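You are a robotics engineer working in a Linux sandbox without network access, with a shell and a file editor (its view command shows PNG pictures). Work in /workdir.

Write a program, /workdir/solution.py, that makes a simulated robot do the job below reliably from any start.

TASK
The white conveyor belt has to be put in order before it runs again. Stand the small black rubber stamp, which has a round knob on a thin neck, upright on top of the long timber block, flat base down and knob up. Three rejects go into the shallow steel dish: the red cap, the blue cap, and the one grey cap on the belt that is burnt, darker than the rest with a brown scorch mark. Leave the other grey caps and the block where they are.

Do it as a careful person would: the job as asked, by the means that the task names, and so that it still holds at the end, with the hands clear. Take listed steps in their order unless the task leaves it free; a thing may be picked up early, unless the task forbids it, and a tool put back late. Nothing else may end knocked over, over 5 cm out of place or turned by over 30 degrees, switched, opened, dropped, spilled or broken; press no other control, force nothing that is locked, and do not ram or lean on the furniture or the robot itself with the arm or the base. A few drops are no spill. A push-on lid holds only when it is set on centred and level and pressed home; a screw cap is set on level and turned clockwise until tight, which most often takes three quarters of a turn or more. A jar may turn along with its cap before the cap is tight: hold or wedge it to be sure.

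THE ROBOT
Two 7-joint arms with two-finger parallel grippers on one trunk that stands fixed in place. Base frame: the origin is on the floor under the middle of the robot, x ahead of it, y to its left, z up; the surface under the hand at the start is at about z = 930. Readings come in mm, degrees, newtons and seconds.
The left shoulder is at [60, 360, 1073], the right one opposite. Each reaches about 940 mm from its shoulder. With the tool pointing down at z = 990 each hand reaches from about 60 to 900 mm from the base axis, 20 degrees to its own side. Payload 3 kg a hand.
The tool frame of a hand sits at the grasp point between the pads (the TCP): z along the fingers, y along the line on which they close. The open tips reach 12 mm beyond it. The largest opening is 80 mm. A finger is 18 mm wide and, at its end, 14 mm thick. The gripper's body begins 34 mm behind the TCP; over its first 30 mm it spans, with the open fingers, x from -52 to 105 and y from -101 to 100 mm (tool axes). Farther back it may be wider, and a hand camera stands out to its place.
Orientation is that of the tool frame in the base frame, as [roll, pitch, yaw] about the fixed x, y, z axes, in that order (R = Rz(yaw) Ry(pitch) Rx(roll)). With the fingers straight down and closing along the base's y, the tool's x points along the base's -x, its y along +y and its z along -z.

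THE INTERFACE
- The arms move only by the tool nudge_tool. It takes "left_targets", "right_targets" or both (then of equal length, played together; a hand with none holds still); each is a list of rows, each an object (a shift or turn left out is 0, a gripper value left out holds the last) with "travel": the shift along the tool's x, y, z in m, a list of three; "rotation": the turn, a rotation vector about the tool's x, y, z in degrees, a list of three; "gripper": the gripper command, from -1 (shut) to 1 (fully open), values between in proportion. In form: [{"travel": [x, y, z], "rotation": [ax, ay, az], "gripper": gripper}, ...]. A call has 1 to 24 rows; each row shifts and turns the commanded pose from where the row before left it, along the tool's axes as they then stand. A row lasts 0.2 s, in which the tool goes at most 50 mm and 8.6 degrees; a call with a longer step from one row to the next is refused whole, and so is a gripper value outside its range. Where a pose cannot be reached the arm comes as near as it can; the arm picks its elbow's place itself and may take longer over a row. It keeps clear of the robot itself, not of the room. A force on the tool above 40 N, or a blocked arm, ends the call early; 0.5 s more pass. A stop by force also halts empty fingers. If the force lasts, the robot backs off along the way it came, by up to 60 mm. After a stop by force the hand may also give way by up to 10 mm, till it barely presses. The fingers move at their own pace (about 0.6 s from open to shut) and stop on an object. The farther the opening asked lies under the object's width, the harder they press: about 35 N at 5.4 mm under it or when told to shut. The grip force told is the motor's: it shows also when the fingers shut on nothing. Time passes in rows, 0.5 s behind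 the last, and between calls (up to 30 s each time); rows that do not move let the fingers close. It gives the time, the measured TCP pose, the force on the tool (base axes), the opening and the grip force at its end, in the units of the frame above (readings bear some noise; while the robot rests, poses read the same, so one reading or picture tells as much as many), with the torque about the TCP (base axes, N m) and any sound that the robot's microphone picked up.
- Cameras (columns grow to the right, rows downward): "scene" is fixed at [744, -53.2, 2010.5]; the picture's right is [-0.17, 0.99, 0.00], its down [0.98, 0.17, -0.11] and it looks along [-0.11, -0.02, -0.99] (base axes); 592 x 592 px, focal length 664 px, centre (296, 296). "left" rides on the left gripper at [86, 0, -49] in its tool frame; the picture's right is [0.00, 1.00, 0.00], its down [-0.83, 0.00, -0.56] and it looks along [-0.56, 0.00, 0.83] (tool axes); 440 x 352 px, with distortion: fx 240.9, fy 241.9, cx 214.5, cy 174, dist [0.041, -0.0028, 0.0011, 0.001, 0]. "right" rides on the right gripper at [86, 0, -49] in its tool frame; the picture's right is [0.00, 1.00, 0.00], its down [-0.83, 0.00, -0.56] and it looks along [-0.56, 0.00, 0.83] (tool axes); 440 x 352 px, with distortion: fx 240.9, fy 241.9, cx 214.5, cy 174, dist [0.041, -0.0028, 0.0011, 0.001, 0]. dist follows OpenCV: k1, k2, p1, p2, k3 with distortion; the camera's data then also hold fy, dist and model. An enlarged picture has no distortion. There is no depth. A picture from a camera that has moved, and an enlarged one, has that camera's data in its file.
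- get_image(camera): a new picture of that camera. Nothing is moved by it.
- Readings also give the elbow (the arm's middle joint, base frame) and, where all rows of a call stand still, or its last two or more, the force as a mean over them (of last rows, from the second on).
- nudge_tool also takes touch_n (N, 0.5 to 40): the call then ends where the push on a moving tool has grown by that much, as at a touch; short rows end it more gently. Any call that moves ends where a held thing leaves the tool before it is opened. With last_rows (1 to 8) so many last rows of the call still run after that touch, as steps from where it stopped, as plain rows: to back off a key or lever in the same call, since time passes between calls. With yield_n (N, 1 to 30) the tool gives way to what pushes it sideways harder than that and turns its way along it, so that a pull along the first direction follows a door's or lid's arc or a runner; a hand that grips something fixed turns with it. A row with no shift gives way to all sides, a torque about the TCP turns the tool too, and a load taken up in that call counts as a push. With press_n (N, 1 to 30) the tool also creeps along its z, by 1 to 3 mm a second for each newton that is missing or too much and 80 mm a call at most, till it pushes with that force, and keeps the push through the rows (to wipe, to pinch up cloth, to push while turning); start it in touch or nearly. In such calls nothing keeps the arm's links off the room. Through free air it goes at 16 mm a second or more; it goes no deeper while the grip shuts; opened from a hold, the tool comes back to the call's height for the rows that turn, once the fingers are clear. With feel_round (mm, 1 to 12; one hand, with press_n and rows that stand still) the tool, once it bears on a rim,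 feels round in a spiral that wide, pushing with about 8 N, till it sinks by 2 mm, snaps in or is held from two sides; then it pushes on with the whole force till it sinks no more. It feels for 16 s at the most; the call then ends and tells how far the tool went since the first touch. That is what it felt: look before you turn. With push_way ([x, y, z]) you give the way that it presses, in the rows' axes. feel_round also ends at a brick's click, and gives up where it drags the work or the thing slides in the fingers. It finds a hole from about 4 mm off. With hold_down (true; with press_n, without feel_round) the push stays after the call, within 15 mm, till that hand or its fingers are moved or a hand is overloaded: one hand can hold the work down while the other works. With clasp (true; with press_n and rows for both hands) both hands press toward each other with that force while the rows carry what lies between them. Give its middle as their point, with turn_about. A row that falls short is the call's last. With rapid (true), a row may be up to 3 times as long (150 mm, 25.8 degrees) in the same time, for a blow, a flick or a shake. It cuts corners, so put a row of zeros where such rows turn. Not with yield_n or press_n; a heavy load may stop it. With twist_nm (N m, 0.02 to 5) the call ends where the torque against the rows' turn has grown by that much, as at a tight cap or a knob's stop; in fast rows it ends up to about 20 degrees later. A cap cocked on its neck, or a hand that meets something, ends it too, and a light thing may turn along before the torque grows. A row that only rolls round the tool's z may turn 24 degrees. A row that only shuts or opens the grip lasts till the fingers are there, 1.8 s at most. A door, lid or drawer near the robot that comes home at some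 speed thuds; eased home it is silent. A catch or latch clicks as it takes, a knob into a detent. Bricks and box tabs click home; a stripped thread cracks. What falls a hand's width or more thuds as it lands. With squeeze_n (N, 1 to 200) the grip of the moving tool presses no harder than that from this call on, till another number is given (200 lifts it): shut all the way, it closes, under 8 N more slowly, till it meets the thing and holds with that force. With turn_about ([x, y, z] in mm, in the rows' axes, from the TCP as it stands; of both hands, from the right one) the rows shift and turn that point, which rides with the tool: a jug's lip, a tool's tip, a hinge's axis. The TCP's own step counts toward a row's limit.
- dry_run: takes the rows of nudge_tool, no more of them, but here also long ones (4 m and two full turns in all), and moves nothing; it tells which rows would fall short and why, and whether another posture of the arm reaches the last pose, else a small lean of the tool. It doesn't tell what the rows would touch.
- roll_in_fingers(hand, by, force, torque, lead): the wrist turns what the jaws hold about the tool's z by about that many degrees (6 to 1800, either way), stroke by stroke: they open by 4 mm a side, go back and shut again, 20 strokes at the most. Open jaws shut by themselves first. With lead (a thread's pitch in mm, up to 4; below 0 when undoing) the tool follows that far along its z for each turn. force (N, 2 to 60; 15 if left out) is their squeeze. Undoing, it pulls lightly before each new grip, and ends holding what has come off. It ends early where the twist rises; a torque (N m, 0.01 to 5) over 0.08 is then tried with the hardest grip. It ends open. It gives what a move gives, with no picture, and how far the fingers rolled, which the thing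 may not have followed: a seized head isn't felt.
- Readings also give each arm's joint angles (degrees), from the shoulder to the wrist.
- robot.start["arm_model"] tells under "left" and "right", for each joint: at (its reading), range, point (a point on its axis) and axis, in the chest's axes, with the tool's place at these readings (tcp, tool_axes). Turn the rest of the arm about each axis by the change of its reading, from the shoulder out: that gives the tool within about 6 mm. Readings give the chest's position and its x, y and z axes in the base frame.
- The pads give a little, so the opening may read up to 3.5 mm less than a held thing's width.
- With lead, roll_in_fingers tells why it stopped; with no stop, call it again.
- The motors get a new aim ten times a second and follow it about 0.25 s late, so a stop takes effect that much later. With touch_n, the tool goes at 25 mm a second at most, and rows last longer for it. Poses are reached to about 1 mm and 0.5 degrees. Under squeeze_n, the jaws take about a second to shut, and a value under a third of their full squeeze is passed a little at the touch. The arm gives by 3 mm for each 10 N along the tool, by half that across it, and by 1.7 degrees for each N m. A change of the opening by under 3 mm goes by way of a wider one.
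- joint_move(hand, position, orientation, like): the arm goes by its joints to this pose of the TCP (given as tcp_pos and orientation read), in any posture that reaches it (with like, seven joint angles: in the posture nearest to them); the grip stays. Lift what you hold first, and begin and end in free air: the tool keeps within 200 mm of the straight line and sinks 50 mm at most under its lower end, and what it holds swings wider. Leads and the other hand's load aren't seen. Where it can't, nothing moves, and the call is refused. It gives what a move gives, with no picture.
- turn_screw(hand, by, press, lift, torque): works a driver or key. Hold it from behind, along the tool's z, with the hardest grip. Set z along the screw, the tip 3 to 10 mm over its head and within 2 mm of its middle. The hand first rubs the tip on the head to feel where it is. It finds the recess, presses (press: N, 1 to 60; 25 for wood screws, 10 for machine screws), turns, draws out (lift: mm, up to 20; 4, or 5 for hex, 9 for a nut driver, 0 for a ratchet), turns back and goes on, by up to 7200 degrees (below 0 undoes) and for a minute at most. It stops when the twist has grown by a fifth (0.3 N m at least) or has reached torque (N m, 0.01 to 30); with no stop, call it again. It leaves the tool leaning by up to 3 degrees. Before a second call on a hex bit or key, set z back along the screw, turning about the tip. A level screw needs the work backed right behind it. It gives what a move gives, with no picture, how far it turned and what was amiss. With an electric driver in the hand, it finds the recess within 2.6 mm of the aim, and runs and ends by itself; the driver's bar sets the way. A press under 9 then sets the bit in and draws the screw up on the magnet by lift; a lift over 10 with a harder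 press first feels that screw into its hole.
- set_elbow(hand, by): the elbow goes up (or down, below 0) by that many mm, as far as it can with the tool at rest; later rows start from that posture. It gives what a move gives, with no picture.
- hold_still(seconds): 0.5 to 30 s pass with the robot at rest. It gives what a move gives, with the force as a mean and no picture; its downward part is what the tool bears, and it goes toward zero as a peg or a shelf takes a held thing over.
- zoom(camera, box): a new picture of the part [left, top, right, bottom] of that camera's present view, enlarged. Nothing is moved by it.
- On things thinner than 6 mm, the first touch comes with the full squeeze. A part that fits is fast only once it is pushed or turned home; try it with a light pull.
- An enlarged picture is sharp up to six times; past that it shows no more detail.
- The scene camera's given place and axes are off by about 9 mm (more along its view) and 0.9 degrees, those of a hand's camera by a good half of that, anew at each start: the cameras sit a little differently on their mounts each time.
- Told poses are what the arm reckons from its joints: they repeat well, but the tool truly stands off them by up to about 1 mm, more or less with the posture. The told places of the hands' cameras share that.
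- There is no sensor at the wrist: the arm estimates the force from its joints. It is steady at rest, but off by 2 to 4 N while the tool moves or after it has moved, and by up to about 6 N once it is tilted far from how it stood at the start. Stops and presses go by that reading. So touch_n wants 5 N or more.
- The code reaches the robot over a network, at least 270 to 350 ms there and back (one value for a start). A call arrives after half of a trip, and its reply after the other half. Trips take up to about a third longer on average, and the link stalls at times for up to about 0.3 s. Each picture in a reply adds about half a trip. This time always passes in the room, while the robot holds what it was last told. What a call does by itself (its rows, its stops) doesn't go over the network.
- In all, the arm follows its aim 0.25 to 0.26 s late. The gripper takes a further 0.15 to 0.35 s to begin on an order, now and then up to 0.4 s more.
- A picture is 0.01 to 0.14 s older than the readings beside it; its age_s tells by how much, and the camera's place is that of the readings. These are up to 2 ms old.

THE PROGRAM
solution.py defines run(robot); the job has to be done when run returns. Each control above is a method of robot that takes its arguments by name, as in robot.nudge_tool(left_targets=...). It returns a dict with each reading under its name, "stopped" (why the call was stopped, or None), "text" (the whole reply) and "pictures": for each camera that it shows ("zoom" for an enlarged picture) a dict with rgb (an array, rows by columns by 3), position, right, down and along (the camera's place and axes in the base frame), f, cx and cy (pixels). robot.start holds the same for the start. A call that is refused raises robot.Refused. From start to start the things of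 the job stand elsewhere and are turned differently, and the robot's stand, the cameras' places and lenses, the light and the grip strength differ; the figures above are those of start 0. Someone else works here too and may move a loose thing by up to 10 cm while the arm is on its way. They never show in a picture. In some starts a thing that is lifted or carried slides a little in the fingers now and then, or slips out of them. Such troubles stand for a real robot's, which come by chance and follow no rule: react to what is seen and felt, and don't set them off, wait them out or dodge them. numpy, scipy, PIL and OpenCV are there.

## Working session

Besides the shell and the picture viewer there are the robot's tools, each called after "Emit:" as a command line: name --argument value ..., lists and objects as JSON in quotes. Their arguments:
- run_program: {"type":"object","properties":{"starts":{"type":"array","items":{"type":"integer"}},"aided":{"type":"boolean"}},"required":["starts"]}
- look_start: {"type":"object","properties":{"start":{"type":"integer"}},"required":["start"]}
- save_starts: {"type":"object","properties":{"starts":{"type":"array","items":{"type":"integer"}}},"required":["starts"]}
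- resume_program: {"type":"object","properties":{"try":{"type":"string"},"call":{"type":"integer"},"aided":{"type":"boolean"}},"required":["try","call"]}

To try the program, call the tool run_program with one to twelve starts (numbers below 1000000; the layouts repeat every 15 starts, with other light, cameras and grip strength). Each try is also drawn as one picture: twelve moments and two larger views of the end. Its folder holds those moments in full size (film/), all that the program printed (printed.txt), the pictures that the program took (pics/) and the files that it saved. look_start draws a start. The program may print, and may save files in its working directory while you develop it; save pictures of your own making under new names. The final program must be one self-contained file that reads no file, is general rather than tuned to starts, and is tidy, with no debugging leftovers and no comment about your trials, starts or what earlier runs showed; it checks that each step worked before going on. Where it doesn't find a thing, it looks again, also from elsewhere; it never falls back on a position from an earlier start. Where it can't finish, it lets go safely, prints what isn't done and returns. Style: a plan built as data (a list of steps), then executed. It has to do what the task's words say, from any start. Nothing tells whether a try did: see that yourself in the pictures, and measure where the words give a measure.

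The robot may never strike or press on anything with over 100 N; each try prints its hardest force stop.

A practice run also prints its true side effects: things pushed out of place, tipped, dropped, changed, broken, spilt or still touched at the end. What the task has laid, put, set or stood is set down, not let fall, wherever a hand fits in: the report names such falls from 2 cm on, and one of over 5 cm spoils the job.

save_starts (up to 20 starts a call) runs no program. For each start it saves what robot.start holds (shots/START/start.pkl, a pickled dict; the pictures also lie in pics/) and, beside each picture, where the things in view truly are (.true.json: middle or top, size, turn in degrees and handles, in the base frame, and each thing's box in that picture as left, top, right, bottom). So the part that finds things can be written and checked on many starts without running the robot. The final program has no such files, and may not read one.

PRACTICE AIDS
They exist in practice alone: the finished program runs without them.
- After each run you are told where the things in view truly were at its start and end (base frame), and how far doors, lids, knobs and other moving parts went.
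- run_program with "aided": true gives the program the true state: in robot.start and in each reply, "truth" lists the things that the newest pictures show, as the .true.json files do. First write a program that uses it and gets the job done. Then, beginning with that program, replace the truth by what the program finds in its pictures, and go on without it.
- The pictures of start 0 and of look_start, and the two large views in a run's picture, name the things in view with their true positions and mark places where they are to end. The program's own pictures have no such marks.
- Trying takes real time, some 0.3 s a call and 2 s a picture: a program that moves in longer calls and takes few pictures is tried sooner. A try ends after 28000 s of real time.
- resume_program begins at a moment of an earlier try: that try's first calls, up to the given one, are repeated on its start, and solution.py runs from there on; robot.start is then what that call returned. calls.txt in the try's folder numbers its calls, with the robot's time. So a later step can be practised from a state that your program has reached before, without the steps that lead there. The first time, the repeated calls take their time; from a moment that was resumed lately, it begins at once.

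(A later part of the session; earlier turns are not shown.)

```bash
cd /workdir/dev; ls -la; wc -l p*.py; cat build.py; cat hook.py
```

```text
total 260
drwxr-xr-x 3 agent agent  4096 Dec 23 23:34 .
drwxr-xr-x 7 agent agent  4096 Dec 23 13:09 ..
drwxr-xr-x 2 agent agent  4096 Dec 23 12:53 __pycache__
-rw-r--r-- 1 agent agent   323 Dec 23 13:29 build.py
-rw-r--r-- 1 agent agent  1011 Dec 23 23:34 dtest.py
-rw-r--r-- 1 agent agent   358 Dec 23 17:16 ed.py
-rw-r--r-- 1 agent agent  4351 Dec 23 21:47 hook.py
-rw-r--r-- 1 agent agent   508 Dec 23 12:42 mont.py
-rw-r--r-- 1 agent agent  7749 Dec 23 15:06 old_p6.txt
-rw-r--r-- 1 agent agent 16724 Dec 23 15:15 old_p7.txt
-rw-r--r-- 1 agent agent 10781 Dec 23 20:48 p1_geometry.py
-rw-r--r-- 1 agent agent  5416 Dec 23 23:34 p2_world.py
-rw-r--r-- 1 agent agent 21073 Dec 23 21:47 p3_vision.py
-rw-r--r-- 1 agent agent  5703 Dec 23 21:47 p4_rig.py
-rw-r--r-- 1 agent agent 16415 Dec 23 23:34 p5_plan.py
-rw-r--r-- 1 agent agent 15280 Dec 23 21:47 p6_rake.py
-rw-r--r-- 1 agent agent 22083 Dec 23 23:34 p7_job.py
-rw-r--r-- 1 agent agent  1004 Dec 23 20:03 pin.py
-rw-r--r-- 1 agent agent  1693 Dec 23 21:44 pred.py
-rw-r--r-- 1 agent agent  3743 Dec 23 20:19 psim.py
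-rw-r--r-- 1 agent agent  1848 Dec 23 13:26 ptest.py
-rwxr-xr-x 1 agent agent    66 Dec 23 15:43 py
-rw-r--r-- 1 agent agent  3025 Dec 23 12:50 rake_study.py
-rw-r--r-- 1 agent agent  1336 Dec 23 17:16 replay.py
-rw-r--r-- 1 agent agent  1128 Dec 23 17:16 resume.py
-rw-r--r-- 1 agent agent  3057 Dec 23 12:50 rs2.py
-rw-r--r-- 1 agent agent  2328 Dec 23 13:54 rs3.py
-rw-r--r-- 1 agent agent  2490 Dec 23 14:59 rs4.py
-rw-r--r-- 1 agent agent  2249 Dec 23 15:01 rs5.py
-rw-r--r-- 1 agent agent  1625 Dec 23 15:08 rt2.py
-rw-r--r-- 1 agent agent  1883 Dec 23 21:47 rtest.py
-rw-r--r-- 1 agent agent  1534 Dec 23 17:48 rtest_old.py
-rw-r--r-- 1 agent agent  2630 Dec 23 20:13 sdata.py
-rw-r--r-- 1 agent agent  1181 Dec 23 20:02 slips.py
-rw-r--r-- 1 agent agent  1085 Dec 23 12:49 study.py
-rw-r--r-- 1 agent agent   728 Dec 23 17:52 top.py
-rw-r--r-- 1 agent agent   788 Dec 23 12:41 util.py
-rw-r--r-- 1 agent agent  3488 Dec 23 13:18 vtest.py
   245 p1_geometry.py
   129 p2_world.py
   366 p3_vision.py
   134 p4_rig.py
   294 p5_plan.py
   265 p6_rake.py
   492 p7_job.py
    16 pin.py
    27 pred.py
    51 psim.py
    32 ptest.py
  2051 total
import re,sys,glob
parts=sorted(glob.glob('/workdir/dev/p[0-9]_*.py'))
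text=''.join(re.sub(r'^from p\d_\w+ import \*\n','',open(p).read()) for p in parts)
if len(sys.argv)>1: text+='\n\n'+open(sys.argv[1]).read()
open('/workdir/solution.py','w').write(text); compile(text,'s','exec'); print(len(text.splitlines()),'lines')
import pickle, time as _time, traceback as _tb, builtins as _b
_run = run
_W = [None]
def log(*a):
    open('log.txt', 'a').write('%s: %s\n' % (_W[0] and _W[0].rig.robot.n, ' '.join(map(str, a))))
def print(*a):
    s = ' '.join(map(str, a)); log(s); _b.print(s[:170])
    import sys
    e = sys.exc_info()[1]
    if e is not None and not isinstance(e, Mishap): log(_tb.format_exc())
class _Spy:
    def __init__(self, robot): self.r = robot; self.start = robot.start; self.Refused = robot.Refused; self.n = 0; self.truth = robot.start.get('truth'); self.trace = []
    def __getattr__(self, name):
        def call(**kw):
            try: out = getattr(self.r, name)(**kw)
            except self.r.Refused as e:
                log('   [refused]', name, str(e)[:60]); raise
            self.n += 1
            if out.get('truth') and out.get('pictures'): self.truth = out['truth']
            if name in ('nudge_tool', 'joint_move'):
                self.trace.append((self.n, name, {k: v for k, v in out.items() if k not in ('pictures', 'text', 'truth', 'arm_model')}))
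            return out
        return call
def _wrap(cls, name, after):
    f = getattr(cls, name)
    def g(self, *a, **k):
        t = _time.time(); r = f(self, *a, **k); after(self, r, _time.time() - t, *a); return r
    setattr(cls, name, g)
def _saw(self, v, t, *a):
    c = dict(v.__dict__, rgb=None, colour=v.colour.astype(np.float16), framed=v.framed.astype(np.float16)); W = _W[0].world
    pickle.dump(dict(view=c, n=self.robot.n, things={n: t.__dict__ for n, t in W.things.items()}, greys=[g.__dict__ for g in W.greys], low=W.low, high=W.high, home=W.dish_home, mounts=self.mounts,
                     load=_W[0].load and _W[0].load.__dict__, poses={h: self.pose(h) for h in HANDS}, joints={h: self.joints(h) for h in HANDS}, truth=self.robot.truth), open('view%03d.pkl' % self.robot.n, 'wb'))
_wrap(Rig, 'look', _saw)
def _spotted(self, r, t, name, view):
    th = self.world.things.get(name)
    log('  spot', name, view.camera, '%s %s %.2f%s' % (th.place.round().astype(int), th.rest[:4], th.quality, ' yaw %.0f' % twist(th.pose) if name == 'dish' else '') if r else '-')
_wrap(Worker, 'spot', _spotted)
_wrap(Worker, 'survey', lambda s, r, t: log('survey', s.world.low, s.world.high, {n: th.place[:2].round().astype(int).tolist() for n, th in s.world.things.items()}, len(s.world.greys)))
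_take = Worker.take
def _spy_take(self, name, move):
    log('take', name, move.hand, move.goal, '%.1f' % move.cost); r = _take(self, name, move)
    if r: log('  held', self.load.width)
    return r
Worker.take = _spy_take
_letgo = Worker.let_go
def _spy_letgo(self, hand, opening):
    if self.load: log('  let go', self.load.name, ((self.rig.pose(hand) @ self.load.hold)[:3, 3] - self.world.things[self.load.name].place).round(1), self.rig.opening(hand))
    _letgo(self, hand, opening)
Worker.let_go = _spy_letgo
_wrap(RakePlanner, 'stroke', lambda s, r, t, hand: log('stroke', hand, r and 'way %s cost %.1f slack %.0f skip %.0f' % (r.way[:2].round(), r.cost, s.arms[hand].slack(r.start), r.skip), r and np.round(s.last[0] * [1, 1, 1, 1, 100, 1, 1, 1, 1, 10]).astype(int), '%.0fs' % t))
_wrap(Worker, 'fly', lambda s, r, t, hand, goal: s.carried(hand) and log('  FLEW with', s.load.name))
_feel = Rig.feel
def _spy_feel(self, hand, goal, pace, **k):
    r = _feel(self, hand, goal, pace, **k)
    if k.get('touch_n', 0) > 10: log('  rake', k, bool(r), np.round(gap(self.pose(hand), goal), 1), self.reading[hand + '_contact_force'])
    return r
Rig.feel = _spy_feel
_init = Worker.__init__
def _spy_init(self, robot): _W[0] = self; _init(self, robot)
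Worker.__init__ = _spy_init
def run(robot):
    np.set_printoptions(precision=1, suppress=True, linewidth=200); t0 = _time.time(); spy = _Spy(robot)
    try: _run(spy)
    finally: pickle.dump(spy.trace, open('trace.pkl', 'wb'))
    log('real %.0f s' % (_time.time() - t0))
_sweep = Worker.sweep
def _spy_sweep(self, stroke, gate):
    n0 = self.rig.robot.n; W = self.world
    d = dict(things={n: dict(t.__dict__, pose=t.pose.copy()) for n, t in W.things.items()}, hand=stroke.hand, start=stroke.start, way=stroke.way, hold=self.load.hold, cost=stroke.cost, n0=n0)
    try: _sweep(self, stroke, gate)
    finally: pickle.dump(dict(d, n1=self.rig.robot.n), open('stroke%03d.pkl' % n0, 'wb'))
Worker.sweep = _spy_sweep
```

```bash
cd /workdir/dev; cat p1_geometry.py p2_world.py
```

```text
"""Tidy the conveyor: stand the stamp on the block and put the three reject caps into the dish.

Lengths are in mm and poses are 4x4 matrices in the base frame, unless a name says otherwise.
"""
import warnings
from contextlib import suppress
from dataclasses import dataclass, replace
from itertools import chain, islice, product

import cv2
import numpy as np
from scipy.optimize import least_squares
from scipy.spatial.transform import Rotation

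HANDS = ("left", "right")
X, Y, Z = np.eye(3)

BELT_Z = 930.0
GUARD_HEIGHT, RAIL_HEIGHT = 135.0, 30.0
BLOCK_SIZE = np.array([280.0, 70.0, 90.0])
BLOCK_TOP = BELT_Z + BLOCK_SIZE[2]
CAP_RADIUS, CAP_MOUTH, CAP_HEIGHT = 19.5, 10.5, 23.0
DISH_RADIUS, DISH_HEIGHT, DISH_FLARE = 74.0, 42.0, 17.0
DISH_PROFILE = ((0.0, 45.0), (11.0, 66.0), (26.0, 70.0), (42.0, 75.0))
DISH_FLOOR_RADIUS, DISH_FLOOR = 63.5, BELT_Z + 15.0
STAMP_BASE = np.array([62.0, 30.0, 20.0])
STAMP_PROFILE = ((20.0, 8.5), (36.0, 7.0), (58.0, 15.0), (70.5, 14.7), (78.0, 9.0))
KNOB_HEIGHT, KNOB_RADIUS = 63.0, 15.0
FULL_OPENING = 80.0


# ---------------------------------------------------------------- geometry

def unit(v):
    v = np.asarray(v, float)
    return v / np.linalg.norm(v, axis=-1, keepdims=True)


def shift(v):
    v = np.asarray(v, float)
    pose = np.tile(np.eye(4), v.shape[:-1] + (1, 1))
    pose[..., :3, 3] = v
    return pose


def turn(axis, degrees):
    vector = np.radians(np.asarray(degrees, float))[..., None] * unit(axis)
    pose = np.tile(np.eye(4), vector.shape[:-1] + (1, 1))
    matrices = Rotation.from_rotvec(vector.reshape(-1, 3)).as_matrix()
    pose[..., :3, :3] = matrices.reshape(vector.shape[:-1] + (3, 3))
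    return pose


def apply(pose, points):
    """Points (n, 3) carried by one pose or by a stack of poses."""
    return points @ np.swapaxes(pose[..., :3, :3], -1, -2) + pose[..., None, :3, 3]


def rotation_vector(matrix):
    return Rotation.from_matrix(matrix[..., :3, :3]).as_rotvec(degrees=True)


def bearing(v):
    return np.degrees(np.arctan2(v[..., 1], v[..., 0]))


def gap(a, b):
    """Distance and angle between two poses."""
    return np.linalg.norm(a[:3, 3] - b[:3, 3]), np.linalg.norm(rotation_vector(a[:3, :3].T @ b[:3, :3]))


def twist(pose):
    """A pose's turn about the vertical, once it has toppled back to level by the shortest way."""
    return np.degrees(np.arctan2(pose[1, 0] - pose[0, 1], pose[0, 0] + pose[1, 1]))


def partway(a, b, shares):
    """Poses at these shares of the straight way from a to b."""
    poses = shift(a[:3, 3] + np.outer(shares, b[:3, 3] - a[:3, 3]))
    spin = rotation_vector(a[:3, :3].T @ b[:3, :3])
    poses[:, :3, :3] = a[:3, :3] @ Rotation.from_rotvec(np.outer(shares, spin), degrees=True).as_matrix()
    return poses


def between(a, b, step_mm, step_degrees):
    """Poses, a step apart, on the straight way from a (left out) to b."""
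    distance, angle = gap(a, b)
    count = max(1, int(np.ceil(max(distance / step_mm, angle / step_degrees))))
    return partway(a, b, np.arange(1, count + 1) / count)


def grid(*values):
    """All combinations of the values, one array for each."""
    return [a.ravel() for a in np.meshgrid(*[np.asarray(v, float) for v in values], indexing="ij")]


def corners(low, high):
    return np.array(list(product(*zip(low, high))), float)


def box_skin(low, high, step):
    """Points spread over the faces of a box."""
    axes = [np.linspace(a, b, int(np.ceil((b - a) / step)) + 1) for a, b in zip(low, high)]
    points = np.column_stack(grid(*axes))
    return points[(np.isclose(points, low) | np.isclose(points, high)).any(axis=1)]


def ring(radius, z, count=24):
    angle = np.arange(count) * 2 * np.pi / count
    return np.column_stack([radius * np.cos(angle), radius * np.sin(angle), np.full(count, z)])


def balls(points, radius=0.0):
    points = np.asarray(points, float)
    return np.column_stack([points, np.broadcast_to(radius, len(points))])


def carry(pose, spheres):
    """Spheres (n, 4) carried by one pose or by a stack of poses."""
    centres = apply(pose, spheres[:, :3])
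    return np.concatenate([centres, np.broadcast_to(spheres[:, 3:], centres.shape[:-1] + (1,))], axis=-1)


def lowest(spheres):
    return (spheres[..., 2] - spheres[..., 3]).min(axis=-1)


def box_distance(points, low, high):
    over = np.maximum(np.asarray(low) - points, points - np.asarray(high))
    return np.linalg.norm(np.maximum(over, 0), axis=-1) + np.minimum(over.max(axis=-1), 0)


# ---------------------------------------------------------------- the robot's body

DOWN = turn(X, 180)
HAND_BOXES = (((-14, -96, -104), (14, 96, -40), 6.0),
              ((-50, -15, -78), (-20, 15, -45), 2.0),
              ((30, -3, -95), (70, 3, -78), 4.0),
              ((-22, -85, -142), (22, 92, -118), 8.0))
HAND_BALLS = np.vstack([balls(box_skin(low, high, 15), radius) for low, high, radius in HAND_BOXES]
                       + [balls([[94, -4, -66], [94, 4, -66]], 19.0), balls(ring(38, -116, 12), 7.0),
                          balls([[0, 0, z] for z in (-150, -180, -210, -230)], 46.0)])
WRIST_BALL = balls([[0, 0, -210]], 110.0)


def finger_boxes(opening):
    half = opening / 2
    boxes = [((-9, half, -8), (9, half + 14, 12)), ((-10, half + 7, -21), (10, half + 21, -8)),
             ((-10, half + 12, -34), (10, half + 26, -21))]
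    return boxes + [((x0, -y1, z0), (x1, -y0, z1)) for (x0, y0, z0), (x1, y1, z1) in boxes]


def finger_balls(opening):
    return balls(np.vstack([box_skin(low, high, 10) for low, high in finger_boxes(opening)]))


class Arm:
    """Kinematics of one arm, from the model that the robot tells."""

    def __init__(self, hand, start):
        model = start["arm_model"][hand]
        chest = shift(start["chest position"])
        chest[:3, :3] = np.array(start["chest axes"]).T
        self.side = 1.0 if hand == "left" else -1.0
        self.home = np.array(model["at"])
        self.low, self.high = np.array(model["range"]).T
        self.points = apply(chest, np.array(model["point"]))
        self.axes = unit(np.array(model["axis"]) @ chest[:3, :3].T)
        tool = shift(model["tcp"])
        tool[:3, :3] = Rotation.from_matrix(np.array(model["tool_axes"]).T).as_matrix()
        self.tool = chest @ tool
        self.shoulder, wrist = self.points[1], self.points[5]
        self.span = np.linalg.norm(self.points[3] - self.shoulder) + np.linalg.norm(wrist - self.points[3])
        seen_from_tool = apply(np.linalg.inv(self.tool), wrist[None])[0]
        self.wrist_aside, self.wrist_behind = np.hypot(*seen_from_tool[:2]), -seen_from_tool[2]

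    def forward(self, joints):
        """Tool poses, and the joints' points and axes, for a stack of joint angles."""
        frame = np.tile(np.eye(4), (len(joints), 1, 1))
        points, axes = [], []
        for point, axis, angle in zip(self.points, self.axes, (joints - self.home).T):
            points.append(frame[:, :3, :3] @ point + frame[:, :3, 3])
            axes.append(frame[:, :3, :3] @ axis)
            step = turn(axis, angle)
            step[:, :3, 3] = point - step[:, :3, :3] @ point
            frame = frame @ step
        return frame @ self.tool, np.stack(points, 1), np.stack(axes, 1)

    def slack(self, poses):
        """How much farther the arm could stretch than these tool poses ask."""
        to_wrist = poses[..., :3, 3] - self.wrist_behind * poses[..., :3, 2] - self.shoulder
        along = (to_wrist * poses[..., :3, 2]).sum(-1)
        aside = np.sqrt(np.maximum((to_wrist ** 2).sum(-1) - along ** 2, 0))
        return self.span - np.hypot(along, aside - self.wrist_aside)

    def wrist_freedom(self, poses):
        """About how many degrees the last joint has left when the arm stretches out to these tool poses."""
        roll = self.side * bearing(apply(np.linalg.inv(poses), self.shoulder[None])[..., 0, :])
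        return (self.high[6] - self.low[6]) / 2 - np.abs((roll - (self.low[6] + self.high[6]) / 2 + 180) % 360 - 180)

    def seed(self, poses):
        """An elbow-up posture that faces each pose, with the last joint turned its way."""
        away = poses[:, :3, 3] - self.shoulder
        joints = np.tile([0.0, 25, 0, 85, 0, 65, 0], (len(poses), 1))
        joints[:, 0] = bearing(away) * np.sign(self.axes[0, 2])
        tools, _, axes = self.forward(joints)
        wanted = poses[:, :3, 0] + np.cross(np.cross(poses[:, :3, 2], tools[:, :3, 2]), poses[:, :3, 0])
        spin = np.degrees(np.arctan2((np.cross(tools[:, :3, 0], wanted) * axes[:, 6]).sum(1),
                                     (tools[:, :3, 0] * wanted).sum(1)))
        middle = (self.low[6] + self.high[6]) / 2
        joints[:, 6] = (spin - middle + 180) % 360 - 180 + middle
        return joints

    def solve(self, poses, joints=None, rounds=60):
        """Joint angles for a stack of poses, and which of them are reached."""
        joints = self.seed(poses) if joints is None else np.array(np.broadcast_to(joints, (len(poses), 7)))
        lever = 200.0
        for _ in range(rounds):
            tools, points, axes = self.forward(joints)
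            spin = rotation_vector(poses[:, :3, :3] @ np.swapaxes(tools[:, :3, :3], 1, 2))
            error = np.hstack([poses[:, :3, 3] - tools[:, :3, 3], lever * np.radians(spin)])
            size = np.linalg.norm(error, axis=1)
            if size.max(initial=0) < 0.05:
                break
            rows = np.concatenate([np.cross(axes, tools[:, None, :3, 3] - points), lever * axes], axis=2)
            damping = (4.0 + 12.0 * size)[:, None, None] * np.eye(6)
            step = rows @ np.linalg.solve(np.swapaxes(rows, 1, 2) @ rows + damping, error[..., None])
            joints = np.clip(joints + np.clip(np.degrees(step[..., 0]), -20, 20), self.low + 2, self.high - 2)
        return joints, size < 0.5

    def freedom(self, joints):
        """Degrees left before the first joint meets its stop."""
        return np.minimum(joints - self.low, self.high - joints).min(axis=-1)

    def link_balls(self, joints):
        """Spheres that cover the arm from the shoulder to the wrist."""
        _, points, axes = self.forward(joints)
        shoulder, upper, elbow, wrist = points[:, 1], points[:, 2], points[:, 3], points[:, 5]
        along = axes[:, 4] * np.sign(((wrist - elbow) * axes[:, 4]).sum(1, keepdims=True))
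        parts = [(shoulder + (upper - shoulder) * share, 66) for share in (0.0, 0.25, 0.5, 0.75, 1.0)]
        parts += [(elbow + axes[:, 3] * aside, 66) for aside in (-45, 45)]
        parts += [(wrist - along * back, 60) for back in (260, 320, 380)]
        parts += [(wrist - along * back + axes[:, 5] * aside, 64)
                  for back in (0, 65, 130, 195) for aside in (-60, 0, 60)]
        return np.stack([balls(centres, radius) for centres, radius in parts], axis=1)
from p1_geometry import *


# ---------------------------------------------------------------- the things on the belt

def bevelled(low, high, bevel):
    return np.vstack([corners(np.add(low, bevel * (1 - axis)), np.subtract(high, bevel * (1 - axis)))
                      for axis in np.eye(3)])


BLOCK_BOX = (BLOCK_SIZE * [-0.5, -0.5, 0], BLOCK_SIZE * [0.5, 0.5, 1])
BASE_BOX = (STAMP_BASE * [-0.5, -0.5, 0], STAMP_BASE * [0.5, 0.5, 1])
STAMP_RINGS = [ring(radius, z, 16) for z, radius in STAMP_PROFILE]

# Each shape is a list of convex parts, given by their corner points.
SHAPES = {
    "block": [bevelled(*BLOCK_BOX, 1.5)],
    "stamp": [bevelled(BASE_BOX[0] + 4 * Z, BASE_BOX[1], 2.0), corners((-29, -13, 0), (29, 13, 4)),
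              np.vstack(STAMP_RINGS[:2]), np.vstack(STAMP_RINGS[1:])],
    "cap": [np.vstack([ring(19.1, -5.0), ring(19.1, -3.0)]), np.vstack([ring(14.5, -3.0), ring(13.0, 11.0)])],
    "dish": [np.vstack([ring(radius, z, int(0.6 * radius)) for z, radius in DISH_PROFILE])],
}

# The ways in which a shape can rest on a level surface.
RESTS = {
    "block": {"flat": np.eye(4)},
    "stamp": {"lying": shift([0, 27, 15]) @ turn(X, 90),
              "standing": np.eye(4),
              "propped": shift([-33, 0, 31]) @ turn(Y, 106)},
    "cap": {"flat": shift(11.3 * Z)},
    "dish": {"flat": np.eye(4)},
}


def stamp_distance(points):
    heights, radii = np.array(STAMP_PROFILE).T
    aside = np.hypot(points[..., 0], points[..., 1]) - np.interp(points[..., 2], heights, radii)
    section = np.stack([aside, points[..., 2]], axis=-1)
    return np.minimum(box_distance(points, *BASE_BOX), box_distance(section, (-99, heights[0]), (0, heights[-1])))


def cap_distance(points):
    section = np.stack([np.hypot(points[..., 0], points[..., 1]), points[..., 2]], axis=-1)
    return np.minimum(box_distance(section, (-99, -12), (CAP_RADIUS, 0)), box_distance(section, (-99, 0), (15, 13)))


def dish_distance(points):
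    section = np.stack([np.hypot(points[..., 0], points[..., 1]) - DISH_FLOOR_RADIUS, points[..., 2]], axis=-1)
    wall = np.array([DISH_RADIUS - DISH_FLOOR_RADIUS, DISH_HEIGHT])
    share = np.clip(section @ wall / (wall @ wall), 0, 1)
    return np.linalg.norm(section - share[..., None] * wall, axis=-1) - 2


DISTANCES = {"block": lambda points: box_distance(points, *BLOCK_BOX), "stamp": stamp_distance,
             "cap": cap_distance, "dish": dish_distance}
SPREAD = {"block": (145.0, 90.0), "stamp": (85.0, 80.0), "cap": (20.0, 15.0), "dish": (76.0, 42.0)}
HEEDED = 60.0
REJECTS = ("red cap", "blue cap", "burnt cap")


def shape_of(name):
    return name.split()[-1]


@dataclass
class Thing:
    shape: str
    pose: np.ndarray
    rest: str = "flat"
    floor: float = BELT_Z
    quality: float = 0.0
    outline: np.ndarray = None

    @property
    def place(self):
        return self.pose[:3, 3]

    def distance(self, points):
        return DISTANCES[self.shape]((points - self.place) @ self.pose[:3, :3])


def apart(a, b):
    return np.linalg.norm(a.place - b.place)


class World:
    """What is known of the belt and of the things on it."""

    def __init__(self):
        self.things = {}
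        self.greys = []
        self.dish_home = None
        self.low, self.high = np.array([300.0, -900.0]), np.array([1400.0, 600.0])

    def on_belt(self, place, margin=0.0):
        return np.all((place[..., :2] > self.low + margin) & (place[..., :2] < self.high - margin), axis=-1)

    def in_dish(self, place):
        dish = self.things.get("dish")
        return dish is not None and np.linalg.norm((place - dish.place)[:2]) < DISH_FLOOR_RADIUS

    def caps_in_dish(self):
        return [name for name in REJECTS if name in self.things and self.in_dish(self.things[name].place)]

    def hidden(self, points, eyes, margin=2.0):
        """Whether the block stands between each point and its eye."""
        points, eyes = np.broadcast_arrays(points, eyes)
        if "block" not in self.things:
            return np.zeros(len(points), bool)
        way = points[:, None] + unit(eyes - points)[:, None] * np.arange(4 * margin, 300, 5)[:, None]
        return self.things["block"].distance(way).min(axis=1) < margin

    def clearance(self, spheres, skip=(), floor_slack=0.0, guard=GUARD_HEIGHT):
        """The least gap between each set of spheres (..., n, 4) and all that stands about.

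        Whatever lies beyond the belt's edges counts as a guard of the given height. The gap to the
        belt itself is told as floor_slack wider than it is.
        """
        x, y, z, radii = spheres.reshape(-1, 4).T
        inside = np.min([x - self.low[0], self.high[0] - x, y - self.low[1], self.high[1] - y], axis=0)
        least = np.minimum(z - BELT_Z + floor_slack, np.maximum(inside, z - BELT_Z - guard)) - radii
        for thing in [thing for name, thing in self.things.items() if name not in skip] + self.greys:
            (width, height), place = SPREAD[thing.shape], thing.place
            near = np.flatnonzero(np.abs(y - place[1]) - radii < width + HEEDED)
            beyond = np.maximum(np.abs(x[near] - place[0]) - width, z[near] - place[2] - height)
            near = near[beyond - radii[near] < HEEDED]
            gaps = thing.distance(np.column_stack([x[near], y[near], z[near]])) - radii[near]
            least[near] = np.minimum(least[near], gaps)
        return least.reshape(spheres.shape[:-1]).min(axis=-1)
```

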